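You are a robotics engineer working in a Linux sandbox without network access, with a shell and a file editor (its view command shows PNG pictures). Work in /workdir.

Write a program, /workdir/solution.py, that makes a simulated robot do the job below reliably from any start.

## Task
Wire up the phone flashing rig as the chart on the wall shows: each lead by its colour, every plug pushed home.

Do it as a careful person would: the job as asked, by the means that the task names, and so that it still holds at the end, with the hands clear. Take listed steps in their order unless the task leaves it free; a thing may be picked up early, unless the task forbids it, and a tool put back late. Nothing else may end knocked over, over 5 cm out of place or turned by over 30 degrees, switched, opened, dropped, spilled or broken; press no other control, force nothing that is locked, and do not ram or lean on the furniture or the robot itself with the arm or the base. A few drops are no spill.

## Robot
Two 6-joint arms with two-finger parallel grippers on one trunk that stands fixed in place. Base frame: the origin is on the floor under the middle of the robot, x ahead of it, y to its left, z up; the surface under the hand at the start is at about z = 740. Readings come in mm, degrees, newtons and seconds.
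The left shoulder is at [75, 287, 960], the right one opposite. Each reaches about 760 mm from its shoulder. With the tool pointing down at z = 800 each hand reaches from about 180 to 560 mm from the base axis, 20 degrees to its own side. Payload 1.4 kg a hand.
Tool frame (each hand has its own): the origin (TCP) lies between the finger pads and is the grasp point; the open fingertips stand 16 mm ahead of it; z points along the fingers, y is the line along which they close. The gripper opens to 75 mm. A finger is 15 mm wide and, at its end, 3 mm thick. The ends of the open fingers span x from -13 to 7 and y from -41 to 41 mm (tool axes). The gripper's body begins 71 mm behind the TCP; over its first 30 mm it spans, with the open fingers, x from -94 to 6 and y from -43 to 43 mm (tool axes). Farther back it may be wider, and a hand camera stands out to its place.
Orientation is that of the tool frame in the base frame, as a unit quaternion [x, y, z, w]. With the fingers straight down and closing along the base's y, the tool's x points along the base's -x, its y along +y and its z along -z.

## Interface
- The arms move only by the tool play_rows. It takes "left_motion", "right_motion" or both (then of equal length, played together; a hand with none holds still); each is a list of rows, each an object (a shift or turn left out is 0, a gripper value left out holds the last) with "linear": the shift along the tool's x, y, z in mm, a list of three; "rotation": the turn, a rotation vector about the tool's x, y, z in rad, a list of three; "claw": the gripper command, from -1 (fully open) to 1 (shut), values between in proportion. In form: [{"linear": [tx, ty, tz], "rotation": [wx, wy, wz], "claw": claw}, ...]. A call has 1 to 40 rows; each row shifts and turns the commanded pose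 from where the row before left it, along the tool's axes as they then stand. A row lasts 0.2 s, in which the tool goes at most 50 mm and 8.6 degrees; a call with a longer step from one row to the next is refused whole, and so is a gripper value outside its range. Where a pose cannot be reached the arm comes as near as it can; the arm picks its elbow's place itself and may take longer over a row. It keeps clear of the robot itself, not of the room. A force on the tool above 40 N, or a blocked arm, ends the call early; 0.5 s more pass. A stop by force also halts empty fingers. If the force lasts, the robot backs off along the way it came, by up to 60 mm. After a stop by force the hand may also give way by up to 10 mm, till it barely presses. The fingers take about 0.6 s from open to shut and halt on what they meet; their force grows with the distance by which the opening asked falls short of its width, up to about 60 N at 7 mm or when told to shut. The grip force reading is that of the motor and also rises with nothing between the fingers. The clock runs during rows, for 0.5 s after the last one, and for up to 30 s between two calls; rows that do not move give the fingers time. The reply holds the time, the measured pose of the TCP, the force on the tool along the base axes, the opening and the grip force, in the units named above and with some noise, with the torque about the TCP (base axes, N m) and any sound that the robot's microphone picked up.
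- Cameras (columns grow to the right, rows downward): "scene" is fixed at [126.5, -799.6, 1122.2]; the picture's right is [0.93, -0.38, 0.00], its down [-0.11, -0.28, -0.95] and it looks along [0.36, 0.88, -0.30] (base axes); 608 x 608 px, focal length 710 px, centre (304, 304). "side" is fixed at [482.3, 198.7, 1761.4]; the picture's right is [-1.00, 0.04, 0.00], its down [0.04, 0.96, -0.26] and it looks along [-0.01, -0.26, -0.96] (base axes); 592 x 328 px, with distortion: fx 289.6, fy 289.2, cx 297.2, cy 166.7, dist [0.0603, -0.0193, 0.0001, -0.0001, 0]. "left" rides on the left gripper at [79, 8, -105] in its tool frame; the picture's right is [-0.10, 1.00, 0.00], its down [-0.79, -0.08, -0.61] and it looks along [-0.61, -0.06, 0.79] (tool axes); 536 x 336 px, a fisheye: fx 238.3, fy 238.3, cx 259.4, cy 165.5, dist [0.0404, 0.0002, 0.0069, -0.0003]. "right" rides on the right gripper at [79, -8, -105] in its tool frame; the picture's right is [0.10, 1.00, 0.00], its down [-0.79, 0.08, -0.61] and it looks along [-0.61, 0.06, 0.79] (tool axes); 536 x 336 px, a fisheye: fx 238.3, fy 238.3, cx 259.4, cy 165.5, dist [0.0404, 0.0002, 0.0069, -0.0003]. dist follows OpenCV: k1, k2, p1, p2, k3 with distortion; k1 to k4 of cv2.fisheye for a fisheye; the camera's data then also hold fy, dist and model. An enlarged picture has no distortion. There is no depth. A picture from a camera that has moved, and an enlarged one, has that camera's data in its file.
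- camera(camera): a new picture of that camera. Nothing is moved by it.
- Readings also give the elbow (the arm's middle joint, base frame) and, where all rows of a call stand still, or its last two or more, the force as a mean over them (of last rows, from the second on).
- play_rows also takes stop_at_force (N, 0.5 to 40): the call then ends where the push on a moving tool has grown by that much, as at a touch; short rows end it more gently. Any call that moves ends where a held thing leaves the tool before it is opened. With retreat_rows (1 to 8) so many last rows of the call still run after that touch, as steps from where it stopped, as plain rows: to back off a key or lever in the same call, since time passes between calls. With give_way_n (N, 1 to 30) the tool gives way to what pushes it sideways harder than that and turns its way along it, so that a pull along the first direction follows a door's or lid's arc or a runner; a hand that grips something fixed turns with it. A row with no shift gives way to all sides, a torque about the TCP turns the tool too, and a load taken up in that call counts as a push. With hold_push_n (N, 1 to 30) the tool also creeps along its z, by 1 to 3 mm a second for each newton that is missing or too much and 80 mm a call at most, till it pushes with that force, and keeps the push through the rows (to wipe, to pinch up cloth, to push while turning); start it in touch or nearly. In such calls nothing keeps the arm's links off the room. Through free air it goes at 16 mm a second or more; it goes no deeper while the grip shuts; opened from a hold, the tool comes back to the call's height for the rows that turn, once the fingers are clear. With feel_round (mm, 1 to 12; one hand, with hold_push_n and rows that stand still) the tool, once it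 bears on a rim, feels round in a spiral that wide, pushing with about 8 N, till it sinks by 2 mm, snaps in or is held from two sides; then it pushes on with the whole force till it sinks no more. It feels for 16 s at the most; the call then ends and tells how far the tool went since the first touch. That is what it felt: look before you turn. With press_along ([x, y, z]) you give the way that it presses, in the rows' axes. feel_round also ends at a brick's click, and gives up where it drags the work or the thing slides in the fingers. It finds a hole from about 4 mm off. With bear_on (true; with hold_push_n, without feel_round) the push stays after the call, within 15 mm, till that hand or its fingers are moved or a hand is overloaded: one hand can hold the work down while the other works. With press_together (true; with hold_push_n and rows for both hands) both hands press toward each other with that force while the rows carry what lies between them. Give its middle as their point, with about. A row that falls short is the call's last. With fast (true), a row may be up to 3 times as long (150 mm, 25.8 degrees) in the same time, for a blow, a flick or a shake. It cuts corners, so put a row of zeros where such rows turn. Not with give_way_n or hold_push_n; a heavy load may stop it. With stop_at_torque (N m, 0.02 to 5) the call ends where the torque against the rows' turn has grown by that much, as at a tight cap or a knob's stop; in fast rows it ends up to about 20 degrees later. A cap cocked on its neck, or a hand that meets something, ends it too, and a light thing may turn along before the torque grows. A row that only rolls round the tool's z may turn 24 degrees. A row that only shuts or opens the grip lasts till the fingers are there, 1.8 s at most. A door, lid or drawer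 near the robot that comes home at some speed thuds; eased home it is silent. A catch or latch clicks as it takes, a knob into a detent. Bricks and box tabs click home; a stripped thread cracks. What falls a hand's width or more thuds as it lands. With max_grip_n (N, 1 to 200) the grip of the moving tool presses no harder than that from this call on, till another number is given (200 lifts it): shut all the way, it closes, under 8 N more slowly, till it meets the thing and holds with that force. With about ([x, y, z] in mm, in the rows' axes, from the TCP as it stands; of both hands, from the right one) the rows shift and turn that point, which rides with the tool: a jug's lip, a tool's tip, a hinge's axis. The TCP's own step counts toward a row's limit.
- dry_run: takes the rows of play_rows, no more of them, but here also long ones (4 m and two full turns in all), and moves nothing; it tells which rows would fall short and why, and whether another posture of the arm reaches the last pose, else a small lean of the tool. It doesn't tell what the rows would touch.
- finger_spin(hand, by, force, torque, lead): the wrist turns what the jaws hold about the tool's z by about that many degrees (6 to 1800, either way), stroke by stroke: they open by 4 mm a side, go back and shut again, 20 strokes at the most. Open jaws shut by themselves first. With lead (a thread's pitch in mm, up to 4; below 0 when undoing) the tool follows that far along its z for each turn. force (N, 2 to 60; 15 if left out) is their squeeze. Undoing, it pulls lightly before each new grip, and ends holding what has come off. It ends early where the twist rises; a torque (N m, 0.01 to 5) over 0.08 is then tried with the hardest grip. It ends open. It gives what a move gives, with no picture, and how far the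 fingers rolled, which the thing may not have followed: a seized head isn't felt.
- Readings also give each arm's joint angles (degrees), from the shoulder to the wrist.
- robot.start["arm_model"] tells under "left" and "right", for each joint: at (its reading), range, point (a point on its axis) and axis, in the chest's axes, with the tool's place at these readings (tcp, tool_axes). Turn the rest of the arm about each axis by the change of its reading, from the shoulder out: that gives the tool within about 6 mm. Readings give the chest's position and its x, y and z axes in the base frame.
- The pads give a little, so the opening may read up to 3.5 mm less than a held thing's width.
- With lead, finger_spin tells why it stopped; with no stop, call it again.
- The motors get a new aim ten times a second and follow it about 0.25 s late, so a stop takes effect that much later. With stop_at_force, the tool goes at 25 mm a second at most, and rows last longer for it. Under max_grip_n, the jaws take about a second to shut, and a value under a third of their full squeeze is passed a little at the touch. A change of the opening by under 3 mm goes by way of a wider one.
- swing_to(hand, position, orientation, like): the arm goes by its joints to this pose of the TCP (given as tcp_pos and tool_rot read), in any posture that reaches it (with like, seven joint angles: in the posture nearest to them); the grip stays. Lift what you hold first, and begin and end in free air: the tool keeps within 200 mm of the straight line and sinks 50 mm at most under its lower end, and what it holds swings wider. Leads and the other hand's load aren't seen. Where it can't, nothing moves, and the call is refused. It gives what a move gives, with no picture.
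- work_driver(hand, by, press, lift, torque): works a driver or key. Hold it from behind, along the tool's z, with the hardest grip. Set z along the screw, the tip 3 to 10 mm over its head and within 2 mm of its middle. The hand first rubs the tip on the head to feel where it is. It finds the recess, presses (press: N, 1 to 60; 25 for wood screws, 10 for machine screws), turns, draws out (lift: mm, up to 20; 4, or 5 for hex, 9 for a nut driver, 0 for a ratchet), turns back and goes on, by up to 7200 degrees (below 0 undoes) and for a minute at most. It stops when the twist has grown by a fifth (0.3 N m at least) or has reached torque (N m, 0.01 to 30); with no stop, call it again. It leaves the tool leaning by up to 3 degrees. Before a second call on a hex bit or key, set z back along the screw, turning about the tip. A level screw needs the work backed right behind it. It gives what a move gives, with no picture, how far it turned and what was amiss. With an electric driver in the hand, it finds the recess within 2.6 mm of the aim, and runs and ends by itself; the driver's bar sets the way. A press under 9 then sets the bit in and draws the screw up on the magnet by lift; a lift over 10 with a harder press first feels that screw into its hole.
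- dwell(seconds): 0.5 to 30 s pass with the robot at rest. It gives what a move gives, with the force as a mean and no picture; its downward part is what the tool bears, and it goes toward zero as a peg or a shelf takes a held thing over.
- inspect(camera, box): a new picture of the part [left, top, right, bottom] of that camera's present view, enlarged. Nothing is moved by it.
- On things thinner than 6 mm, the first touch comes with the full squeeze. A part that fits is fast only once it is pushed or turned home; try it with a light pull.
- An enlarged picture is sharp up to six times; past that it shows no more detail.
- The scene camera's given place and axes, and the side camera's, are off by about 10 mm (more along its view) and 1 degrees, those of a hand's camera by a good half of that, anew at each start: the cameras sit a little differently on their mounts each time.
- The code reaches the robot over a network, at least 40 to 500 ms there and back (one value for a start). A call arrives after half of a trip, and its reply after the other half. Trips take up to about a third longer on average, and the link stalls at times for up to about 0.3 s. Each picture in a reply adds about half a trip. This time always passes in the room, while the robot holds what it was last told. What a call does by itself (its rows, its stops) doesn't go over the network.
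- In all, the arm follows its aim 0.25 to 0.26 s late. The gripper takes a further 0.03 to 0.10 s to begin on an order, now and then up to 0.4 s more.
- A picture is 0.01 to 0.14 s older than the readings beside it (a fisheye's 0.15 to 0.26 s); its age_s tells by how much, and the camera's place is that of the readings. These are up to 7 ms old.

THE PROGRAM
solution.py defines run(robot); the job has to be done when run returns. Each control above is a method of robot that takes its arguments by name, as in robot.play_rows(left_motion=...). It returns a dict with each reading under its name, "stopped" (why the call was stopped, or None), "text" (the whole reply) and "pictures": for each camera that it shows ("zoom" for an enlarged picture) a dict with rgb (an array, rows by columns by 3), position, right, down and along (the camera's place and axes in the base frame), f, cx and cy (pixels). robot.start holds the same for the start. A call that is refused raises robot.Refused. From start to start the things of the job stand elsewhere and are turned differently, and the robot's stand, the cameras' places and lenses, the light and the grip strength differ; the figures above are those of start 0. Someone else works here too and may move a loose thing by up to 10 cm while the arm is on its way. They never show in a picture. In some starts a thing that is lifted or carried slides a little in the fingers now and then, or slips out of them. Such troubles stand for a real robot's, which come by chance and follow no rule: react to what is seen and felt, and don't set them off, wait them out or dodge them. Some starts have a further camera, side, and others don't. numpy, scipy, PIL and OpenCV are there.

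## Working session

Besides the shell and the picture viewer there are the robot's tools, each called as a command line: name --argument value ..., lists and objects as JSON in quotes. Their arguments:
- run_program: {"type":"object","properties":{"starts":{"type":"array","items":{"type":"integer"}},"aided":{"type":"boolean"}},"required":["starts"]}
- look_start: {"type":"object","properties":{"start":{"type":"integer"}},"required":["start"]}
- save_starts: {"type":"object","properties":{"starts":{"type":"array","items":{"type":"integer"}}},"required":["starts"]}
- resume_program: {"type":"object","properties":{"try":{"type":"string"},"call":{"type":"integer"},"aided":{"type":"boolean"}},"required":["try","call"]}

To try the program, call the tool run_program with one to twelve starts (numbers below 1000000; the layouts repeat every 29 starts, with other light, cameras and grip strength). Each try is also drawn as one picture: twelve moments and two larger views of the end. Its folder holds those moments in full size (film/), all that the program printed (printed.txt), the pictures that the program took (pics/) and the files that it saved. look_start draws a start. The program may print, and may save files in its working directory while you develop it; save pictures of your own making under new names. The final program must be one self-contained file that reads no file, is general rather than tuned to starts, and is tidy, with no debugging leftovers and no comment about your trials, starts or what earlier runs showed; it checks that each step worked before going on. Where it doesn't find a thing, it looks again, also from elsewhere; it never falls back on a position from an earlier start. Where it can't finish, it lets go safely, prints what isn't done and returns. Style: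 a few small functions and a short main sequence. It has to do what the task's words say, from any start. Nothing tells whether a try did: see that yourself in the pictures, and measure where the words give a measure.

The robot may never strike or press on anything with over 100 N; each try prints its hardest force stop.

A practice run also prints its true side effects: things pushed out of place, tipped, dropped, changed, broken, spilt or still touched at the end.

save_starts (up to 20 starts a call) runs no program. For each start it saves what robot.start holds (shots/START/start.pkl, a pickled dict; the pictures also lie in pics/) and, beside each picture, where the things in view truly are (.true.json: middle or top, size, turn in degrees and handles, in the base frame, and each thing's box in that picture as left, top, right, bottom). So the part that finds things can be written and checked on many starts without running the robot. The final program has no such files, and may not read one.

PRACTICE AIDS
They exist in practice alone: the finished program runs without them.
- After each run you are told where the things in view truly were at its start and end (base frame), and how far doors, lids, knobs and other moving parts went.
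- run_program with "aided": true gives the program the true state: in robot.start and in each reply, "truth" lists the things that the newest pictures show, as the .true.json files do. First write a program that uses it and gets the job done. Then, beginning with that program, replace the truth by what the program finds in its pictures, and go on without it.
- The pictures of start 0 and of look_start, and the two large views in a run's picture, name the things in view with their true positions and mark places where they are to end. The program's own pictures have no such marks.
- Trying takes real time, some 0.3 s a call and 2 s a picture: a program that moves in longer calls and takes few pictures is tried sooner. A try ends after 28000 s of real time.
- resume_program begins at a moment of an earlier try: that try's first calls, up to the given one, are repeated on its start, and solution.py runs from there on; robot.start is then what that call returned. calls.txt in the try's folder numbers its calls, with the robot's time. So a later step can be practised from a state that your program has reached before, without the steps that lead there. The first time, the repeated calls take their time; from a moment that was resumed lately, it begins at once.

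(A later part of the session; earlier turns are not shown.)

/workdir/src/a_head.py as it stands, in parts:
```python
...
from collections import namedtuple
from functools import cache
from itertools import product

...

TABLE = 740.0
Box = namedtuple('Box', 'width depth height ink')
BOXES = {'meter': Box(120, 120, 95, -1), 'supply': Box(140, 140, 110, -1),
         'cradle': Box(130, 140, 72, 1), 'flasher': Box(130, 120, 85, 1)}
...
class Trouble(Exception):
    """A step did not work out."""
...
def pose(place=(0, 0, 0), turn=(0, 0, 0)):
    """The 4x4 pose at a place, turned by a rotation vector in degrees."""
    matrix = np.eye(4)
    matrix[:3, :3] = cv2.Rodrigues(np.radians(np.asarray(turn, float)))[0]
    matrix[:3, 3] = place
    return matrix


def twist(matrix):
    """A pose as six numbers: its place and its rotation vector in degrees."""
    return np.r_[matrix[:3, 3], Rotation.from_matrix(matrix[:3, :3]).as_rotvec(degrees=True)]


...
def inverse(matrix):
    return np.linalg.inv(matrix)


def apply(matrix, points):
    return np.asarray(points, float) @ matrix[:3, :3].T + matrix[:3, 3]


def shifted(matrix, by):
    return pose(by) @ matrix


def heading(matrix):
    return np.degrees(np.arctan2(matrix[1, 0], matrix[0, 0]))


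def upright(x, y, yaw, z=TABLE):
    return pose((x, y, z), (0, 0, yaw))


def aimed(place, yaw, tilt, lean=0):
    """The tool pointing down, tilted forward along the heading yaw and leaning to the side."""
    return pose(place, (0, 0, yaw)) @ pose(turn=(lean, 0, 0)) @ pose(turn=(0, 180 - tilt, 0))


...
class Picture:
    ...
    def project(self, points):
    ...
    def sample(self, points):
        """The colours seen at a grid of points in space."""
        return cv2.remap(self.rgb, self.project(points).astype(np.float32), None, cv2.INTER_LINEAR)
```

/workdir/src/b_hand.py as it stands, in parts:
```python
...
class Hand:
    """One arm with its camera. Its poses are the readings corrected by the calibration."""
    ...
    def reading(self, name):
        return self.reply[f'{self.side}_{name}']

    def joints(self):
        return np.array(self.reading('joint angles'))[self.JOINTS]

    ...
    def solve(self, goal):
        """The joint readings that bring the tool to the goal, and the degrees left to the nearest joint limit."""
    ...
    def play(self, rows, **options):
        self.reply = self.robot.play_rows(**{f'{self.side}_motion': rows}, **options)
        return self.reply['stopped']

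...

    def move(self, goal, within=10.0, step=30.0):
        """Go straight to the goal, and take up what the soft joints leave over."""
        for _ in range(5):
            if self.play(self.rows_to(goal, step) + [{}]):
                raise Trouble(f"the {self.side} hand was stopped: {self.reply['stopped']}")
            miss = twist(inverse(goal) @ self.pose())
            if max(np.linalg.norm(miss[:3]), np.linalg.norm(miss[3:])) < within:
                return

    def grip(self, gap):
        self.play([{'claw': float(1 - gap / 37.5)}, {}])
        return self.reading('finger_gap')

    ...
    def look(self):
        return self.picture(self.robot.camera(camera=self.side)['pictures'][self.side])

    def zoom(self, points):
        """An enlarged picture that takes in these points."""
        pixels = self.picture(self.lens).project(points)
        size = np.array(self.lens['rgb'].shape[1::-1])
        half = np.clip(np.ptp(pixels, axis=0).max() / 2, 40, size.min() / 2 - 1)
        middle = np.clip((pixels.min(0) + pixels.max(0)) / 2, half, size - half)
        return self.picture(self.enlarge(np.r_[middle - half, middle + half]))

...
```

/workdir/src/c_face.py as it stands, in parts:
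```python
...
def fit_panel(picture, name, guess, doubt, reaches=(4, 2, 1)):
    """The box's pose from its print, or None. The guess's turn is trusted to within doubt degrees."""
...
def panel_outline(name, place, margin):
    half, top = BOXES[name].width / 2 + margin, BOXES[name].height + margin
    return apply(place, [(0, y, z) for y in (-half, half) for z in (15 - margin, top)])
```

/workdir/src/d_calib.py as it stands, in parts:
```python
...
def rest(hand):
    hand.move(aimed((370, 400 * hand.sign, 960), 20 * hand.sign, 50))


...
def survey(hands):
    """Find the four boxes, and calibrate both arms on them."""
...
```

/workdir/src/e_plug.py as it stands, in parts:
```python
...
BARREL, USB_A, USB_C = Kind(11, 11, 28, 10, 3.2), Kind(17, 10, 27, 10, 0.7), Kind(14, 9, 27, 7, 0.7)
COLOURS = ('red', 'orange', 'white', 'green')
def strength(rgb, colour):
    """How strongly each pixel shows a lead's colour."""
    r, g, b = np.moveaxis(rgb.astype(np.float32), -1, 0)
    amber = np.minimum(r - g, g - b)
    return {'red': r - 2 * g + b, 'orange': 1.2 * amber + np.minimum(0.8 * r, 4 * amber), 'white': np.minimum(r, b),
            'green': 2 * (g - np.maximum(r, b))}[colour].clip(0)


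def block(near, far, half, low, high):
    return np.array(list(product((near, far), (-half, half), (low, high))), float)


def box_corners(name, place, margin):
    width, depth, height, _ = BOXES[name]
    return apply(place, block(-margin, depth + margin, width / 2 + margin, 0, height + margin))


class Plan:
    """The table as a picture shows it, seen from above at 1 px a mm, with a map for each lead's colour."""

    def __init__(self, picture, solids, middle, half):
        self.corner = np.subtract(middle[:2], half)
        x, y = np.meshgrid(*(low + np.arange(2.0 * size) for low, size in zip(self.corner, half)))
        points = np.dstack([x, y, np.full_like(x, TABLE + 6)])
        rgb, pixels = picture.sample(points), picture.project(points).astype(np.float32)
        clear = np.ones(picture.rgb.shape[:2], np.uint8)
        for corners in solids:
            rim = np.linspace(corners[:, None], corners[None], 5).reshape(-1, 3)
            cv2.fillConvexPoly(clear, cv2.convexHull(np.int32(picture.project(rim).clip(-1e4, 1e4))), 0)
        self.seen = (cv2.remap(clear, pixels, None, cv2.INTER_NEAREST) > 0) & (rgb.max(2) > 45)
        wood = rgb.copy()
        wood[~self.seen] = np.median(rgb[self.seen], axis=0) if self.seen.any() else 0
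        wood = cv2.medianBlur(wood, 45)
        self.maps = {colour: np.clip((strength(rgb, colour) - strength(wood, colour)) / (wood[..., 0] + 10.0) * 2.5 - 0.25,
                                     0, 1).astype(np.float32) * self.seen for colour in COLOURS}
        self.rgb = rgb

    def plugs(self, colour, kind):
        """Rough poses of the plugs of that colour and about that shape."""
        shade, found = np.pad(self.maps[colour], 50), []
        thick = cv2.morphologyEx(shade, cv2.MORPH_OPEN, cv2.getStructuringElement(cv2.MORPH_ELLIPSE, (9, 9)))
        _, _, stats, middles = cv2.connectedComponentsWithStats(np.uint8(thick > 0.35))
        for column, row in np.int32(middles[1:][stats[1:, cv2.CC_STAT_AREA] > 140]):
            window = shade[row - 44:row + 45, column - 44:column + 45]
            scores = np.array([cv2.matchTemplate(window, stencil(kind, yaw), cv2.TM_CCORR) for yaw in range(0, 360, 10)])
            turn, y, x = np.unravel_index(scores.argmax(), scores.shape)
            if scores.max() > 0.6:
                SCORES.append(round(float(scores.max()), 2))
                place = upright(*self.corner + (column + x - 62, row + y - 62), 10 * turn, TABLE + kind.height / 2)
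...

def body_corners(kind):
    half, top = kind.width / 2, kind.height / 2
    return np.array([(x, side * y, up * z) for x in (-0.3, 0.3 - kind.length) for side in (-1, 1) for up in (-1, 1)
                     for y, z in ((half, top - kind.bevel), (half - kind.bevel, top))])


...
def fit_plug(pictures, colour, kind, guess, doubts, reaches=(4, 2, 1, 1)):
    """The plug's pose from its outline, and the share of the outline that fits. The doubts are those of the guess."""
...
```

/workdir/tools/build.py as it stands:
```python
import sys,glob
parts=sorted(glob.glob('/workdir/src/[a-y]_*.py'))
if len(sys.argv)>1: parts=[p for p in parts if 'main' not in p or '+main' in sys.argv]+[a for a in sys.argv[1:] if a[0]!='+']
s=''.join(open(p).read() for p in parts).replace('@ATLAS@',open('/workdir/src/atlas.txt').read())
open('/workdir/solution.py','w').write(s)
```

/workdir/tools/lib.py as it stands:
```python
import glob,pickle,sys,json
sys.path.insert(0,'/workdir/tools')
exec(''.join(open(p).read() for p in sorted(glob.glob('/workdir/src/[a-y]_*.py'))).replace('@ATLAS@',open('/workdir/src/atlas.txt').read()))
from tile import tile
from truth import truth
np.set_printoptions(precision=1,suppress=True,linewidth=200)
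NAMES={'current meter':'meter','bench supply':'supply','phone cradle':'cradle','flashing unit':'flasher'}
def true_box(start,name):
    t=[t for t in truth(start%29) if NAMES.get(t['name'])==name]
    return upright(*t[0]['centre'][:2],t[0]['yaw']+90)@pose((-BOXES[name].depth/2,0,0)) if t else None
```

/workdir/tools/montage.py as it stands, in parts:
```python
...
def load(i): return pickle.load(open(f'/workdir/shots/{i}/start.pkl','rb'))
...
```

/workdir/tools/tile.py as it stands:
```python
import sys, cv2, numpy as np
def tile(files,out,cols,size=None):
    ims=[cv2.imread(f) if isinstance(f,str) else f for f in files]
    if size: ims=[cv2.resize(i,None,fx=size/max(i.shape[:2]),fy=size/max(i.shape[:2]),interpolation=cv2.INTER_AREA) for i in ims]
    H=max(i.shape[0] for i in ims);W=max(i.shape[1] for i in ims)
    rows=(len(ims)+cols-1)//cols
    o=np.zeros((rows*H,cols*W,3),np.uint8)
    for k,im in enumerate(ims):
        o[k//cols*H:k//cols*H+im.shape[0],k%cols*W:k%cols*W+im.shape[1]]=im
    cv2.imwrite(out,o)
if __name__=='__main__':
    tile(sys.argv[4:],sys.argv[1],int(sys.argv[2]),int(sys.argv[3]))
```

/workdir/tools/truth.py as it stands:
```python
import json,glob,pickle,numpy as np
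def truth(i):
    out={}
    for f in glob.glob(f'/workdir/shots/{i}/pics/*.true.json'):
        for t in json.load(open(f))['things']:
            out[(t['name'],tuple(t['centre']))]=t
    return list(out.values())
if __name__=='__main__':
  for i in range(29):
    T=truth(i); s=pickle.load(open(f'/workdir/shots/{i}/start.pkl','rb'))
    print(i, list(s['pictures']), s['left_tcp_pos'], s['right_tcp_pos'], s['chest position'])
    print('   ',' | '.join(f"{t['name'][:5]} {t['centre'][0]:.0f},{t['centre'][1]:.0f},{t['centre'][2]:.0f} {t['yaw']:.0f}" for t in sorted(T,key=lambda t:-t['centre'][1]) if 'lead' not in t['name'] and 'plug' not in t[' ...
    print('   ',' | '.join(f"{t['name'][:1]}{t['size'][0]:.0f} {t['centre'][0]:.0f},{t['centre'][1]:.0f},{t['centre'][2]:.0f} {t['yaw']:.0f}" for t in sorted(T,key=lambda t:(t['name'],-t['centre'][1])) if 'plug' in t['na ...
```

View /workdir/view/p.png

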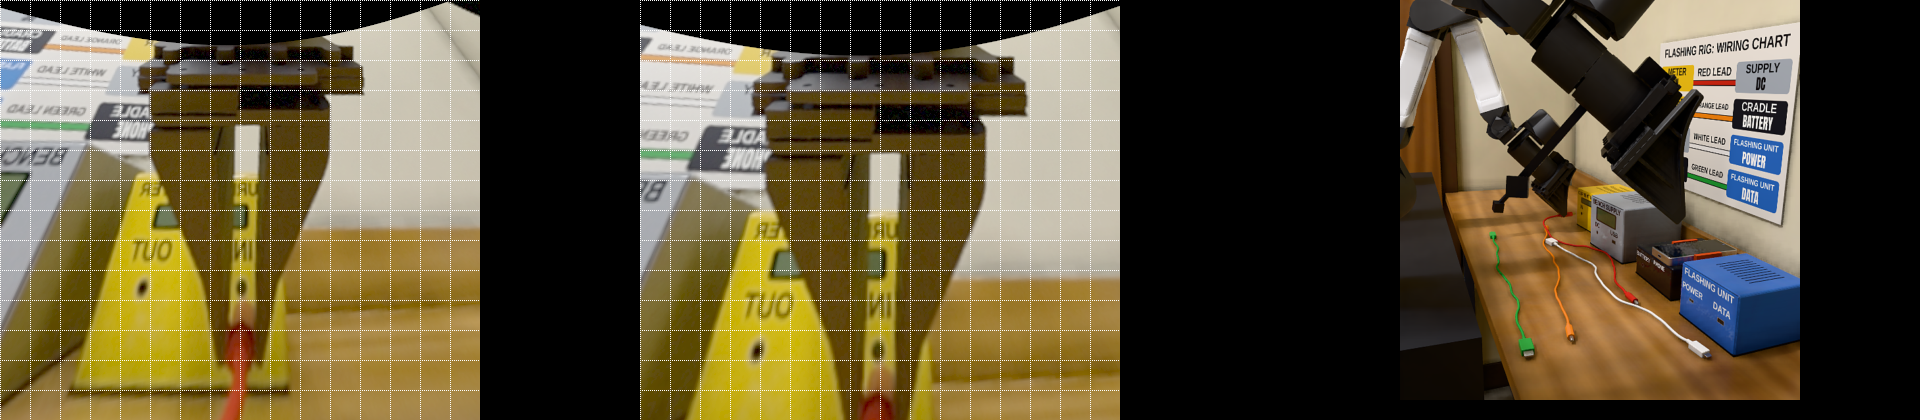

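```bash
cd /workdir && cat > src/f_plan.py <<'E'

# ---------------------------------------------------------------- planning
Socket = namedtuple('Socket', 'label colour kind box y z')
CHART = (Socket('meter IN', 'red', BARREL, 'meter', 33, 35.5), Socket('supply DC', 'red', BARREL, 'supply', 37, 35.5),
         Socket('meter OUT', 'orange', BARREL, 'meter', -33, 35.5), Socket('cradle BATTERY', 'orange', BARREL, 'cradle', 36.7, 25.1),
         Socket('supply USB', 'white', USB_A, 'supply', -37, 35.5), Socket('flasher POWER', 'white', USB_C, 'flasher', 35, 35.5),
         Socket('cradle PHONE', 'green', USB_C, 'cradle', -23.8, 63.3), Socket('flasher DATA', 'green', USB_A, 'flasher', -35, 35.5))
Solid = namedtuple('Solid', 'place corners')
STAND = Solid(upright(0, 0, 0), block(-200, 165, 400, 0, 125))
Grasp = namedtuple('Grasp', 'tilt skew lean flipped')


def gripper(gap):
    """Points on the outside of the gripper, its wrist and its camera, in the tool's frame."""
    sections = ((16, -7, 3), (5, -18, 5), (-6, -29, 7), (-28, -51, 16), (-55, -94, 27), (-71, -94, 27))
    fingers = [(x, side * (gap / 2 + thick), z) for z, far, thick in sections for x in np.linspace(6, far, 4) for side in (-1, 1)]
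    return np.array(fingers + list(product((6, -44, -94), (-45, 0, 45), (-72, -101, -180)))
                    + list(product((72, 102), (-22, 0, 22), (-103, -135))))


def clearance(points, solids):
    """How far these points stay from the nearest solid."""
    gaps = []
    for place, corners in solids:
        local = apply(inverse(place), points)
        gaps.append(np.maximum(corners.min(0) - local, local - corners.max(0)).max(1).min())
    return min(gaps)


def hold(kind, grasp):
    """The tool's pose in the frame of a plug that lies on the table: its lower fingertip just reaches the table."""
    tilt, skew, lean, flipped = grasp
    back = 14 + 6 * tilt / 45 * (-1 if flipped else 1)
    rise = (kind.width / 2 + 3) * abs(np.sin(np.radians(lean))) - kind.height / 2
    return aimed((-back, 0, rise), skew + 180 * flipped, tilt, lean) @ pose((-min(6, tilt / 2), 0, -16))


def opening(kind, grasp):
    return kind.width + 9 + 0.4 * abs(grasp.skew)

E
cat > /tmp/t3.py <<'E'
import sys,time; sys.path.insert(0,'/workdir/tools')
from lib import *
class R: pass
for i in range(29):
    r=R();r.start=pickle.load(open(f'/workdir/shots/{i}/start.pkl','rb'));H=Hand(r,'left'),Hand(r,'right')
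    boxes={n:true_box(i,n) for n in BOXES}
    if any(b is None for b in boxes.values()):print(i,'box missing');continue
    solids=[STAND]+[Solid(b,block(0,BOXES[n].depth,BOXES[n].width/2,0,BOXES[n].height)) for n,b in boxes.items()]
    out=[]
    for k,s in enumerate(CHART):
        T=sorted([t for t in truth(i) if t['name']==s.colour+' plug'],key=lambda t:-t['centre'][1])
        if len(T)<2: out.append('?');continue
        t=T[k%2];yaw=t['yaw']+90
        if np.sin(np.radians(yaw))*(1-2*(k%2))<0: yaw+=180
        p=upright(*t['centre'][:2],yaw,TABLE+s.kind.height/2)@pose((14,0,0))
        S=boxes[s.box]@pose((0,s.y,s.z));best=None
        hs=[h for h in H if h.solve(S@hold(s.kind,Grasp(45,0,0,0)))[1]>10 and h.solve(S@hold(s.kind,Grasp(45,0,0,0)))[0][2]>30]
        opts=sorted([Grasp(a,b,c,0) for a in (45,38,25,10,0) for b in (0,10,-10,20,-20) for c in (0,12,-12)],key=lambda g:(45-g.tilt)*3*(1+(g.tilt<38))+abs(g.skew)+abs(g.lean)*2)
        for g in opts:
            G=p@hold(s.kind,g)
            if clearance(apply(G,gripper(opening(s.kind,g))),solids)<6: continue
            ok=[h for h in hs if min(h.solve(G)[1],h.solve(shifted(G,(0,0,70)))[1])>5]
            if ok: best=g;break
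        out.append(''.join(h.side[0] for h in hs)+':'+(f'{ok[0].side[0]}{g.tilt},{g.skew},{g.lean}'.replace(',0,0','') if best else 'NONE').ljust(11))
    print(i,' '.join(o.ljust(14) for o in out))
E
time python3 /tmp/t3.py
```

```text
0 l:l45,-10,0    lr:l45,10,0    lr:l45         lr:l45         lr:r45         r:r45          lr:r45         r:r38,20,0    
1 l:l45          lr:l45,20,0    l:NONE         lr:l45         lr:r45         r:r45          lr:r45         r:r38,20,0    
2 l:l45          lr:l45         l:l45          lr:l45         lr:r45         lr:l45,10,0    lr:r45         r:r45,10,0    
3 lr:l45,-10,-12 lr:r45,10,0    lr:r45         lr:r45         lr:r45         r:r45          r:r45          r:r45         
4 l:l45          lr:l45,10,0    l:l45,-10,0    lr:l45         lr:r45         r:r45,10,0     lr:r45,-10,-12 r:r45         
5 l:l45,-20,0    lr:l45,20,0    lr:r45         lr:l45         lr:r45,0,-12   r:r45          r:r45          r:r45,10,0    
6 box missing
7 l:l45,-10,0    lr:r45,20,0    l:l45          lr:l45         lr:r45         r:r45          r:r45          r:r45,10,0    
8 l:l45,-20,0    lr:l45,10,12   l:l45,-20,0    lr:r45         lr:l45,-10,0   r:r45,20,0     lr:r45         r:r45,10,0    
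9 box missing
10 l:l45          l:l45,20,12    l:l45          lr:l45         lr:l45         lr:l45         lr:r45         r:r38,20,12   
11 l:l45,-10,0    lr:r45,10,12   lr:r45         r:r45          lr:r45         r:r45          r:r45          r:r45,20,0    
12 l:l45,-10,-12  lr:l45,20,12   l:l45,-20,0    lr:l45         lr:r45,-10,0   r:r45,10,12    lr:l45         r:r45         
13 l:l45          l:l45,10,0     l:l45          lr:l45         lr:l45         lr:l45         lr:l45         r:r25,20,-12  
14 l:l45,-10,0    l:l45          l:l45          lr:l45         lr:l45,-10,0   lr:l45         lr:r45         r:r45         
15 l:l45,-10,0    lr:NONE        l:l45          lr:l45         lr:r45         r:r45,10,0     lr:r45         r:r38,20,0    
16 l:l45          lr:l45,0,12    l:l45          lr:l45         lr:r45         r:r45          lr:r45         r:r38,20,0    
17 l:l45,-10,0    lr:r38,10,0    l:l45          lr:l45         lr:r45         r:r45          lr:r45         r:r25,20,0    
18 l:l45,-10,-12  lr:l45,10,12   l:l45,-20,0    lr:l45         lr:NONE        r:r45          lr:r45         r:r45,10,0    
19 l:l45          lr:l45,10,0    l:l45          lr:l45         lr:l45,0,-12   r:r38,20,0     lr:l45         r:r38,20,-12  
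20 l:l45          lr:l45         lr:l45         lr:l45         lr:r45         r:r45,0,12     lr:r45         r:r38,20,0    
21 box missing
22 l:l45,-10,0    lr:l45         l:l45          lr:l45         lr:r45,0,-12   r:r45,10,0     lr:r45         r:r45         
23 l:l45,-20,0    lr:l45         lr:r45         lr:l45         lr:r45         r:r45          r:r45          r:r45         
24 l:l45          lr:l45         l:l45          lr:l45         lr:l45         r:r38,20,-12   lr:r45         r:r45         
25 l:l45,-20,0    lr:l45,20,12   l:l45          lr:l45         lr:r45,-10,0   r:r45,10,0     lr:r45         r:r38,20,0    
26 l:l45          l:l45,20,0     l:l45          lr:l45         l:l45          lr:l45         lr:r45,-20,0   r:r45,10,0    
27 l:l45          lr:l45,10,0    l:l45          lr:l45         lr:r45         r:r45,10,0     lr:r45         r:r45         
28 l:l45          lr:l45         l:l45,-20,0    lr:l45         lr:r45         r:r45,10,0     lr:r45         r:r25,20,-12  
real	0m18.234s
user	0m17.911s
sys	0m0.240s
```

```bash
cd /workdir && python3 - <<'E'
s=open('src/e_plug.py').read()
a=s.index("def block(");b=s.index("def body_corners")
s=s[:a]+'''def block(near, far, half, low, high):
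    return np.array(list(product((near, far), (-half, half), (low, high))), float)


class Plan:
    """The table as a picture shows it, seen from above at 1 px a mm, with a map for each lead's colour."""
    LEVEL = TABLE + 5

    def __init__(self, picture, solids, middle, half):
        self.corner, self.eye = np.subtract(middle[:2], half), picture.pose[:3, 3]
        x, y = np.meshgrid(*(low + np.arange(2.0 * size) for low, size in zip(self.corner, half)))
        points = np.dstack([x, y, np.full_like(x, self.LEVEL)])
        rgb, clear = picture.sample(points), np.ones(picture.rgb.shape[:2], np.uint8)
        for place, corners in solids:
            inside = apply(place, np.linspace(corners[:, None], corners[None], 5).reshape(-1, 3))
            inside = inside[apply(inverse(picture.pose), inside)[:, 2] > 20]
            if len(inside):
                cv2.fillConvexPoly(clear, cv2.convexHull(np.int32(picture.project(inside))), 0)
        self.seen = (cv2.remap(clear, np.float32(picture.project(points)), None, cv2.INTER_NEAREST) > 0) & (rgb.max(2) > 45)
        wood = np.where(self.seen[..., None], rgb, np.median(rgb[self.seen], axis=0) if self.seen.any() else 0)
        wood = cv2.medianBlur(np.uint8(wood), 45)
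        self.maps = {colour: self.seen * np.float32(np.clip(
            2.5 * (strength(rgb, colour) - strength(wood, colour)) / (wood[..., 0] + 10.0) - 0.25, 0, 1)) for colour in COLOURS}
        self.rgb = rgb

    def plugs(self, colour, kind):
        """Rough poses of the plugs of that colour and about that shape."""
        shade, found = np.pad(self.maps[colour], 50), []
        thick = cv2.morphologyEx(shade, cv2.MORPH_OPEN, cv2.getStructuringElement(cv2.MORPH_ELLIPSE, (9, 9)))
        _, _, stats, middles = cv2.connectedComponentsWithStats(np.uint8(thick > 0.35))
        for column, row in np.int32(middles[1:][stats[1:, cv2.CC_STAT_AREA] > 140]):
            window, middle = shade[row - 48:row + 49, column - 48:column + 49], self.corner + (column - 50, row - 50)
            slant = (middle - self.eye[:2]) / (self.eye[2] - self.LEVEL)
            scores = np.array([cv2.matchTemplate(window, stencil(kind, yaw, slant), cv2.TM_CCORR) for yaw in range(0, 360, 6)])
            turn, y, x = np.unravel_index(scores.argmax(), scores.shape)
            if scores.max() > 0.55:
                SCORES.append(round(float(scores.max()), 2))
                place = upright(*middle + (x - 12, y - 12), 6 * turn, TABLE + kind.height / 2)
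                found.append(place @ pose((kind.length / 2, 0, 0)))
        return found

    def cover(self, points, colours=COLOURS):
        """The share of these points that leads of these colours lie on."""
        pixels = np.float32(np.reshape(points, (1, -1, 3))[..., :2] - self.corner)
        return cv2.remap(np.max([self.maps[colour] for colour in colours], axis=0), pixels, None, cv2.INTER_LINEAR).mean()
SCORES = []


def stencil(kind, yaw, slant):
    """Weights that answer to a plug's body with its lead behind it and none of its colour beside or before it."""
    def shadow(corners):
        points, mask = apply(upright(0, 0, yaw, 0) @ pose((kind.length / 2, 0, 0)), corners), np.zeros((73, 73), np.uint8)
        cv2.fillConvexPoly(mask, cv2.convexHull(np.int32(16 * (points[:, :2] + points[:, 2:] * slant + 36))), 1, shift=4)
        return mask
    body, lead = shadow(body_corners(kind)), shadow(block(-kind.length - 16, -kind.length, 1.5, 0, 0))
    core, spine = cv2.erode(body, np.ones((3, 3))), shadow(block(-60, 0, 2.5, 0, 0))
    ring = cv2.dilate(body, np.ones((11, 11))) > cv2.dilate(body, np.ones((3, 3))) + cv2.dilate(spine, np.ones((5, 5)))
    parts = ((0.1, core), (0.6, core > spine), (0.3, lead > body), (-0.6, ring), (-0.3, shadow(block(8, 18, 4, 0, 0)) > body))
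    return np.float32(sum(weight * part / max(part.sum(), 1) for weight, part in parts))


def around(plug, margin):
    return apply(plug, block(-14 - margin, margin - 14, margin, -6, 6))


'''+s[b:]
open('src/e_plug.py','w').write(s)
s=open('src/a_head.py').read()
s=s.replace("from functools import cache\n","")
open('src/a_head.py','w').write(s)
s=open('src/b_hand.py').read()
s=s.replace('''    def move(self, goal, within=10.0, step=30.0):
        """Go straight to the goal, and take up what the soft joints leave over."""
        for _ in range(5):''','''    def move(self, goal, within=10.0, step=30.0, tries=5):
        """Go straight to the goal, and take up what the soft joints leave over."""
        for _ in range(tries):''')
s=s.replace('''    def grip(self, gap):''','''    def travel(self, goal, within=10.0):
        """Go to the goal by way of a height that clears the boxes."""
        for place in (self.pose(), goal):
            if place[2, 3] < CLEAR - 15:
                self.move(shifted(place, (0, 0, CLEAR - place[2, 3])), tries=1)
        self.move(goal, within)

    def margin(self, *goals):
        """The degrees by which the joints stay within their limits, and short of a stretched elbow, at these goals."""
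        return min(min(margin, joints[2] - 20) for joints, margin in map(self.solve, goals))

    def grip(self, gap):''')
open('src/b_hand.py','w').write(s)
s=open('src/a_head.py').read()
s=s.replace("TABLE = 740.0\n","TABLE = 740.0\nCLEAR = 890.0  # a tool at this height passes over the boxes\n")
open('src/a_head.py','w').write(s)
E
cat >> src/f_plan.py <<'E'

GRASPS = sorted((Grasp(*values) for values in product((45, 38, 25, 10, 0), (0, 10, -10, 20, -20), (0, 12, -12, 24, -24), (0, 1))
                 if not (values[3] and values[0] > 10)),
                key=lambda grasp: 3 * (45 - grasp.tilt) + abs(grasp.skew) + abs(grasp.lean) ** 2 / 6 + 30 * grasp.flipped)


class Rig:
    """What is known of the bench."""

    def __init__(self, hands, boxes):
        self.hands, self.boxes, self.filled, self.hints = hands, boxes, [], {colour: [] for colour in COLOURS}

    def place(self, socket):
        return self.boxes[socket.box] @ pose((0, socket.y, socket.z))

    def solids(self, margin=0):
        boxes = [Solid(self.boxes[name], block(-margin, box.depth + margin, box.width / 2 + margin, 0, box.height + margin))
                 for name, box in BOXES.items()]
        return boxes + [Solid(self.place(socket), block(-45 - margin, 0, 9 + margin, -6 - margin, 6 + margin))
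                        for socket in self.filled]

    def pluggers(self, socket):
        """The hands that can put a plug into this socket."""
        goals = [self.place(socket) @ pose((-back, 0, 0)) @ hold(socket.kind, GRASPS[0]) for back in (-10, 70)]
        return [hand for hand in self.hands if hand.margin(*goals) > 10]

    def grasps(self, hands, kind, plug, choices):
        """The ways in which these hands can take the plug, the best first."""
        solids = self.solids() + [STAND]
        for grasp in choices:
            goal = plug @ hold(kind, grasp)
            if clearance(apply(goal, gripper(opening(kind, grasp))), solids) > 7:
                margins = [hand.margin(goal, shifted(goal, (0, 0, CLEAR - goal[2, 3]))) for hand in hands]
                if max(margins) > 6:
                    yield hands[np.argmax(margins)], grasp

    def call(self, hand):
        """Clear the other hand away for this one."""
        for other in self.hands:
            if other is not hand and other.pose()[1, 3] * other.sign < 380:
                rest(other)
        return hand

E
cat > src/g_find.py <<'E'

# ---------------------------------------------------------------- finding a plug on the table
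LOOKOUTS = [(x, y) for y in (380, 130, -130, -380) for x in (430, 300)]


def look_down(rig, x, y):
    """Look at the table from above this place, and note the plugs that lie there."""
    hand = rig.call(rig.hands[y < 0])
    hand.travel(aimed((np.clip(x, 290, 440), np.clip(y, -420, 420), 930), 0, 0))
    if hand.reading('finger_gap') < 70:
        hand.grip(75)
    picture = hand.look()
    plan, seen = Plan(picture, rig.solids(6), (410, picture.pose[1, 3]), (210, 220)), {}
    for colour in COLOURS:
        seen[colour] = plan.plugs(colour, BARREL if colour in ('red', 'orange') else USB_C)
        rig.hints[colour] = [plug[:2, 3] for plug in seen[colour]] + [
            hint for hint in rig.hints[colour] if all(np.linalg.norm(hint - plug[:2, 3]) > 30 for plug in seen[colour])]
    log('over', hand, picture, seen)
    return hand, seen


def flat(plug):
    return upright(plug[0, 3], plug[1, 3], heading(plug), plug[2, 3])


def examine(rig, hand, socket, rough):
    """Look closely at a plug: its pose and the plan round it if it fits the socket, else None."""
    picture = hand.zoom(around(rough, 45))
    plan, fits = Plan(picture, rig.solids(3), rough[:, 3], (70, 70)), []
    for kind in (BARREL,) if socket.kind == BARREL else (USB_A, USB_C):
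        for plug in plan.plugs(socket.colour, kind):
            if np.linalg.norm(plug[:2, 3] - rough[:2, 3]) < 40:
                plug, share = fit_plug([picture], socket.colour, kind, plug, (4, 4, 2, 2, 2, 8))
                fits.append((share, kind, plug))
    share, kind, plug = max(fits, key=lambda fit: fit[0], default=(0, None, None))
    log('examine', hand, picture, socket, plug)
    note('examine', socket.label, [(round(float(f[0]), 2), f[1].width) for f in fits], None if plug is None else twist(plug))
    return (flat(plug), plan) if share > 0.35 and kind == socket.kind else None


def find_plug(rig, socket):
    """A loose plug for the socket and the plan round it: looked for where one was last seen, then all over the table."""
    side = 1 if CHART.index(socket) % 2 == 0 else -1
    hints = sorted(rig.hints[socket.colour], key=lambda hint: -side * hint[1])
    for x, y in [hint + (10, 0) for hint in hints] + LOOKOUTS[::side]:
        hand, seen = look_down(rig, x, y)
        for rough in sorted(seen[socket.colour], key=lambda plug: -side * plug[1, 3]):
            found = examine(rig, hand, socket, rough)
            if found:
                return found
    raise Trouble('its plug was not found')

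E
cat > src/h_take.py <<'E'

# ---------------------------------------------------------------- taking a plug

def take(rig, hand, socket, plug, grasp):
    """Pick the plug up; gives its pose in the tool's frame."""
    colour, kind = socket.colour, socket.kind
    tool = hold(kind, grasp)
    rig.call(hand).grip(opening(kind, grasp))
    hand.travel(shifted(plug @ tool, (0, 0, 70)), 5)
    high = hand.zoom(around(plug, 40))
    seen = Plan(high, rig.solids(), plug[:, 3], (70, 70)).plugs(colour, kind)
    log('high', hand, high, socket, plug)
    seen = [other for other in seen if np.abs(twist(inverse(plug) @ other)).max() < 25]
    if not seen:
        raise Trouble('the plug is no longer where it was seen')
    plug, share = fit_plug([high], colour, kind, upright(*seen[0][:2, 3], heading(plug), plug[2, 3]), (4, 4, 1, 2, 2, 4))
    note('high', twist(plug), share)
    hand.move(shifted(flat(plug) @ tool, (0, 0, 24)), 2)
    low = hand.zoom(around(plug, 24))
    plug, share = fit_plug([high, low], colour, kind, flat(plug), (6, 6, 6, 4, 4, 4))
    log('low', hand, low, socket, plug)
    note('both', twist(plug), share)
    goal = flat(plug) @ tool
    hand.move(shifted(goal, (0, 0, 13)), 1.2)
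    for height in (6, 0, -2):
        hand.move(shifted(goal, (0, 0, height)), 1.2, tries=1)
    note('down', twist(inverse(plug) @ hand.pose() @ inverse(tool)), hand.reading('force'))
    log('down', hand, hand.zoom(around(plug, 24)), socket, plug)
    hand.play([{'claw': 1}, {}, {}])
    held = inverse(hand.pose()) @ flat(plug) @ pose((-17, 0, 0))
    held = pose((held[0, 3], 0, held[2, 3])) @ aimed((0, 0, 0), 0, grasp.tilt).T @ pose((17, 0, 0), (0, 0, 0))
    hand.move(shifted(hand.pose(), apply(flat(plug), (-15, 0, 50)) - plug[:3, 3]), tries=1)
    gap = hand.reading('finger_gap')
    note('gap', gap, kind.width)
    log('lifted', hand, hand.zoom(around(hand.pose() @ held, 20)), socket, held)
    if not -4 < gap - kind.width < 0.5:
        raise Trouble('the plug is not in the fingers as it should be')
    return held

E
cat > src/i_insert.py <<'E'

# ---------------------------------------------------------------- plugging in

def resight(rig, hand, name, reaches):
    """Update a box's pose from a new picture of its panel."""
    picture = hand.zoom(panel_outline(name, rig.boxes[name], 5))
    place = fit_panel(picture, name, rig.boxes[name], 2, reaches)
    log('panel', hand, picture, name, place)
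    note('panel', None if place is None else twist(inverse(rig.boxes[name]) @ place), getattr(picture, 'note', 0))
    if place is not None:
        rig.boxes[name] = place
    return place is not None


def insert(rig, hand, socket, held):
    def goal(gap):
        return rig.place(socket) @ pose((-gap - socket.kind.tip, 0, 0)) @ inverse(held)

    def state(what):
        note(what, twist(inverse(rig.place(socket)) @ hand.pose() @ held), hand.reading('force'), hand.reading('finger_gap'), hand.reply['stopped'], hand.reply.get('heard'))
    hand.travel(goal(60), 4)
    resight(rig, hand, socket.box, (12, 4, 2, 1))
    hand.move(goal(30), 2)
    resight(rig, hand, socket.box, (4, 2, 1))
    log('held', hand, hand.zoom(around(hand.pose() @ held, 20)), socket, held)
    hand.move(goal(16), 2, tries=1)
    hand.move(goal(10), 1, tries=2)
    resight(rig, hand, socket.box, (3, 1))
    checkpoint(rig, hand=hand.side, socket=tuple(socket), held=held)
    for gap in (7, 5, 3, 1.5):
        hand.move(goal(gap), 1, tries=1)
    state('near')
    axis = rig.place(socket)[:3, 0] @ hand.pose()[:3, :3]
    hand.play([{}] * 5, hold_push_n=10, feel_round=3, press_along=axis.tolist())
    state('felt')
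    note([line for line in hand.reply['text'].splitlines() if not line.startswith(('left', 'right', 'chest'))])
    log('pushed', hand, hand.zoom(around(hand.pose() @ held, 20)), socket, held)
    hand.grip(socket.kind.width + 12)
    state('open')
    hand.move(shifted(hand.pose(), rig.place(socket)[:3, :3] @ (-15, 0, 50)), tries=1)
    log('after', hand, hand.zoom(around(rig.place(socket), 25)), socket)
    rig.filled.append(socket)

E
cat > src/y_log.py <<'E'


LOG = []
CALLS = [0]


class Counted:
    def __init__(self, robot):
        self.robot, self.start, self.Refused = robot, robot.start, robot.Refused

    def __getattr__(self, name):
        def call(**options):
            CALLS[0] += 1
            return getattr(self.robot, name)(**options)
        return call


def log(tag, hand, picture, *more):
    more = tuple(m.label if isinstance(m, Socket) else m for m in more)
    LOG.append(dict(tag=tag, side=hand.side, data=picture.data, pose=picture.pose, joints=picture.joints, tool=picture.tool, call=CALLS[0], truth=hand.reply.get('truth'),
                    true=hand.pose(), gap=hand.reading('finger_gap'), more=more, note=getattr(picture, 'note', None), score=getattr(picture, 'score', None)))
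    if tag not in ('tips', 'sight', 'panel', 'over'): note(f'[{len(LOG) - 1} {tag}]')


def checkpoint(rig, **more):
    import pickle
    if 'socket' in more: more['socket'] = more['socket'][0]
    pickle.dump(dict(start=rig.hands[0].robot.start, cal=[(h.mount, h.offsets) for h in rig.hands], boxes=rig.boxes,
                     filled=[s.label for s in rig.filled], hints=rig.hints, **more), open(f'cp{CALLS[0]}.pkl', 'wb'))
    note('checkpoint', CALLS[0])


def restore(robot, run, call):
    import pickle
    D = pickle.load(open(f'/workdir/runs/{run}/cp{call}.pkl', 'rb'))
    robot = Counted(robot)
    robot.start, CALLS[0] = D['start'], call
    hands = Hand(robot, 'left'), Hand(robot, 'right')
    reply = robot.dwell(seconds=.5)
    for h, (m, o) in zip(hands, D['cal']):
        h.mount, h.offsets, h.reply = m, o, reply
    rig = Rig(hands, D['boxes'])
    rig.filled, rig.hints = [s for s in CHART if s.label in D['filled']], D['hints']
    if 'socket' in D: D['socket'] = [s for s in CHART if s.label == D['socket']][0]
    if 'hand' in D: D['hand'] = hands[D['hand'] == 'right']
    return rig, D


def dump(robot, **more):
    import pickle
    pickle.dump(dict(log=LOG, start=robot.start, **more), open('log.pkl', 'wb'))


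def note(*what):
    with np.printoptions(precision=1, suppress=True, linewidth=220), open('notes.txt', 'a') as file:
        print(*[round(float(w), 2) if isinstance(w, (float, np.floating)) else w for w in what], file=file, end=' ' if str(what[0])[0] == '[' and len(what) == 1 and isinstance(what[0], str) else '\n')

E
sed -i "s/    hand.move(aimed((370, 400 \* hand.sign, 960), 20 \* hand.sign, 50))/    hand.travel(aimed((370, 400 * hand.sign, 960), 20 * hand.sign, 50))/; /if len(sightings) > 14: note/d" src/d_calib.py
cat > /tmp/exp.py <<'E'
def run(robot):
    robot=Counted(robot)
    hands = Hand(robot, 'left'), Hand(robot, 'right')
    try:
        rig=Rig(hands,survey(hands))
        for x,y in LOOKOUTS: look_down(rig,x,y)
        note(rig.hints)
        for socket in CHART:
            note('=====',socket.label);checkpoint(rig)
            try:
                plug,plan=find_plug(rig,socket)
                hand,grasp=next(rig.grasps(rig.pluggers(socket),socket.kind,plug,[g for g in GRASPS if g.tilt>=38 and abs(g.lean)<20]),(None,None))
                note(hand and hand.side,grasp)
                if hand is None: continue
                held=take(rig,hand,socket,plug,grasp)
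                insert(rig,hand,socket,held)
            except Trouble as e:
                note('TROUBLE',e)
                for h in hands: h.grip(40)
        for h in hands: rest(h)
    finally:
        dump(robot,cal=[(h.mount,h.offsets) for h in hands])
E
python3 tools/build.py /tmp/exp.py; sed -i 's/solids=\[box_corners.*/solids=Rig(None,L["boxes"]).solids(6)/' /tmp/t.py; python3 /tmp/t.py
```

```text
7 red 507,214 84 s0.89 | orange 424,297 84 s0.57 0.5
7 red 513,223 84 s0.92 | orange 431,256 -90 s0.63 | white 469,148 90 s0.94 | green 486,112 48 s0.97 0.6
7 red 438,-292 -114 s0.91 | orange 496,-210 -72 s0.96 | white 481,-374 -90 s0.88 0.4
7 red 438,-298 -108 s0.94 | orange 495,-216 -72 s0.97 | white 479,-376 -90 s0.96 | green 484,113 48 s0.75 0.6
12 red 409,329 90 s0.84 | white 358,136 -66 s0.9 | green 409,212 60 s0.89 0.5
12 red 411,330 90 s0.93 | white 351,169 114 s0.91 | green 411,214 60 s0.96 0.5
12 red 421,-185 -102 s0.87 | orange 349,-179 -84 s0.77 | white 453,-339 -84 s0.94 | green 416,-263 -78 s1.0 0.6
12 red 423,-191 -102 s0.91 | orange 351,-186 -84 s0.92 | white 454,-341 -84 s0.95 | green 418,-268 -78 s1.0 0.6
20 red 435,351 90 s0.87 | orange 408,249 78 s0.7 | white 415,128 -90 s0.9 0.5
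20 red 437,354 90 s0.86 | orange 410,254 78 s0.87 | white 417,168 90 s0.92 0.4
20 red 448,-173 -84 s0.84 | white 466,-358 -78 s0.9 0.3
20 red 447,-174 -84 s0.93 | white 465,-361 -78 s0.92 0.4
26 red 472,432 90 s0.95 | orange 398,466 90 s0.73 | white 354,391 96 s0.95 | green 398,272 108 s0.96 0.6
26 red 490,-100 -90 s0.86 | orange 341,-61 -96 s0.84 | white 461,-123 -84 s0.98 | white 351,390 102 s0.85 | green 399,276 108 s0.95 0.7
26 green 465,-240 -84 s0.99 0.3
26 red 493,-94 -84 s0.91 | orange 343,-57 -96 s0.85 | white 463,-115 -84 s0.96 | green 467,-245 -84 s0.99 0.5
```

```bash
cd /workdir && python3 - <<'E'
s=open('src/h_take.py').read()
s=s.replace('''    held = inverse(hand.pose()) @ flat(plug) @ pose((-17, 0, 0))
    held = pose((held[0, 3], 0, held[2, 3])) @ aimed((0, 0, 0), 0, grasp.tilt).T @ pose((17, 0, 0), (0, 0, 0))
''','''    held = squared(inverse(hand.pose()) @ flat(plug))
''')
s=s.replace('''def take(''','''def squared(held):
    """A plug's pose in the tool's frame once the shutting fingers have centred it and turned it square to them."""
    along, across = held[:3, 0] * (1, 0, 1), (0, np.sign(held[1, 1]), 0)
    along /= np.linalg.norm(along)
    return np.r_[np.c_[along, across, np.cross(along, across), apply(held, (-17, 0, 0)) * (1, 0, 1) + 17 * along], [[0, 0, 0, 1]]]


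def take(''')
open('src/h_take.py','w').write(s)
E
python3 tools/build.py /tmp/exp.py
```

```text
(no output)
```

run_program --starts '[20]' --aided true

```text
start 20: the program crashed; ended at 147 s after 67 calls; force stops 0; side effects: none; picture: runs/013_start20/film.png
truly, at the start (base frame, mm): red lead middle [431.0, 80.0, 742.0]; red plug middle [436.0, 326.0, 745.0], turned -1.0 degrees; red plug middle [435.0, -167.0, 745.0], turned -175.0 degrees; orange lead middle [352.0, -12.0, 742.0]; orange plug middle [405.0, 228.0, 745.0], turned -13.0 degrees; orange plug middle [304.0, -255.0, 745.0], turned 168.0 degrees; white lead middle [422.0, -105.0, 743.0]; white plug middle [414.0, 141.0, 747.0], turned -3.0 degrees; white plug middle [448.0, -348.0, 744.0], turned -173.0 degrees; green lead middle [258.0, -25.0, 742.0]; green plug middle [276.0, 219.0, 744.0], turned -4.0 degrees; green plug middle [239.0, -271.0, 745.0], turned 176.0 degrees; bench supply middle [545.0, 48.0, 795.0], turned -84.0 degrees; phone cradle middle [559.0, -140.0, 776.0], turned -90.0 degrees; flashing unit middle [541.0, -310.0, 783.0], turned -88.0 degrees; current meter middle [555.0, 208.0, 788.0], turned -83.0 degrees
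truly, at the end (base frame, mm): red lead middle [431.0, 80.0, 742.0]; red plug middle [436.0, 326.0, 745.0], turned -1.0 degrees; red plug middle [435.0, -167.0, 745.0], turned -175.0 degrees; orange lead middle [352.0, -12.0, 742.0]; orange plug middle [405.0, 228.0, 745.0], turned -13.0 degrees; orange plug middle [304.0, -255.0, 745.0], turned 168.0 degrees; white lead middle [422.0, -105.0, 743.0]; white plug middle [414.0, 141.0, 747.0], turned -3.0 degrees; white plug middle [448.0, -348.0, 744.0], turned -173.0 degrees; green lead middle [258.0, -25.0, 742.0]; green plug middle [276.0, 219.0, 744.0], turned -4.0 degrees; green plug middle [239.0, -271.0, 745.0], turned 176.0 degrees; flashing unit middle [541.0, -310.0, 783.0], turned -88.0 degrees; current meter middle [555.0, 208.0, 788.0], turned -83.0 degrees; phone cradle middle [559.0, -140.0, 776.0], turned -90.0 degrees; bench supply middle [545.0, 48.0, 795.0], turned -84.0 degrees
Traceback (most recent call last):
  File "solution.py", line 877, in run
    plug,plan=find_plug(rig,socket)
              ~~~~~~~~~^^^^^^^^^^^^
  File "solution.py", line 715, in find_plug
    hand, seen = look_down(rig, x, y)
                 ~~~~~~~~~^^^^^^^^^^^
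  File "solution.py", line 677, in look_down
    hand = rig.call(rig.hands[y < 0])
                    ~~~~~~~~~^^^^^^^
TypeError: tuple indices must be integers or slices, not numpy.bool
```

```bash
cd /workdir && sed -i 's/rig.hands\[y < 0\]/rig.hands[int(y < 0)]/' src/g_find.py && python3 tools/build.py /tmp/exp.py; cat runs/013_start20/notes.txt; wc -l src/* solution.py
```

```text
{'red': [array([ 450.5, -174.6]), array([440. , 350.9])], 'orange': [array([ 312.1, -264.1]), array([410.9, 253.6])], 'white': [array([ 466.8, -359.6]), array([ 215. , -354.1]), array([424.4, 164.4])], 'green': [array([ 247.6, -280.8]), array([280.4, 241.4])]}
===== meter IN
checkpoint 67
  102 src/a_head.py
   28 src/atlas.txt
  120 src/b_hand.py
  101 src/c_face.py
  108 src/d_calib.py
  127 src/e_plug.py
   83 src/f_plan.py
   52 src/g_find.py
   45 src/h_take.py
   43 src/i_insert.py
   57 src/y_log.py
  888 solution.py
 1754 total
```

run_program --starts '[20]' --aided true

```text
start 20: the program ran to its end; ended at 610 s after 398 calls; force stops 0; side effects: none; picture: runs/014_start20/film.png
truly, at the start (base frame, mm): red lead middle [431.0, 80.0, 742.0]; red plug middle [436.0, 326.0, 745.0], turned -1.0 degrees; red plug middle [435.0, -167.0, 745.0], turned -175.0 degrees; orange lead middle [352.0, -12.0, 742.0]; orange plug middle [405.0, 228.0, 745.0], turned -13.0 degrees; orange plug middle [304.0, -255.0, 745.0], turned 168.0 degrees; white lead middle [422.0, -105.0, 743.0]; white plug middle [414.0, 141.0, 747.0], turned -3.0 degrees; white plug middle [448.0, -348.0, 744.0], turned -173.0 degrees; green lead middle [258.0, -25.0, 742.0]; green plug middle [276.0, 219.0, 744.0], turned -4.0 degrees; green plug middle [239.0, -271.0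, 745.0], turned 176.0 degrees; bench supply middle [545.0, 48.0, 795.0], turned -84.0 degrees; phone cradle middle [559.0, -140.0, 776.0], turned -90.0 degrees; flashing unit middle [541.0, -310.0, 783.0], turned -88.0 degrees; current meter middle [555.0, 208.0, 788.0], turned -83.0 degrees
truly, at the end (base frame, mm): red lead middle [402.0, 85.0, 784.0]; red plug middle [476.0, 223.0, 775.0], turned -80.0 degrees; red plug middle [457.0, 73.0, 775.0], turned -82.0 degrees; orange lead middle [446.0, 7.0, 771.0]; orange plug middle [474.0, -105.0, 766.0], turned -89.0 degrees; orange plug middle [486.0, 158.0, 776.0], turned -76.0 degrees; white lead middle [387.0, -103.0, 755.0]; white plug middle [463.0, 1.0, 778.0], turned -82.0 degrees; white plug middle [464.0, -278.0, 776.0], turned -89.0 degrees; green lead middle [275.0, -149.0, 758.0]; green plug middle [474.0, -162.0, 803.0], turned -90.0 degrees; green plug middle [236.0, -273.0, 745.0], turned -128.0 degrees; flashing unit middle [541.0, -310.0, 782.0], turned -88.0 degrees; current meter middle [555.0, 205.0, 788.0], turned -80.0 degrees; phone cradle middle [560.0, -140.0, 776.0], turned -90.0 degrees; bench supply middle [546.0, 47.0, 795.0], turned -83.0 degrees
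```

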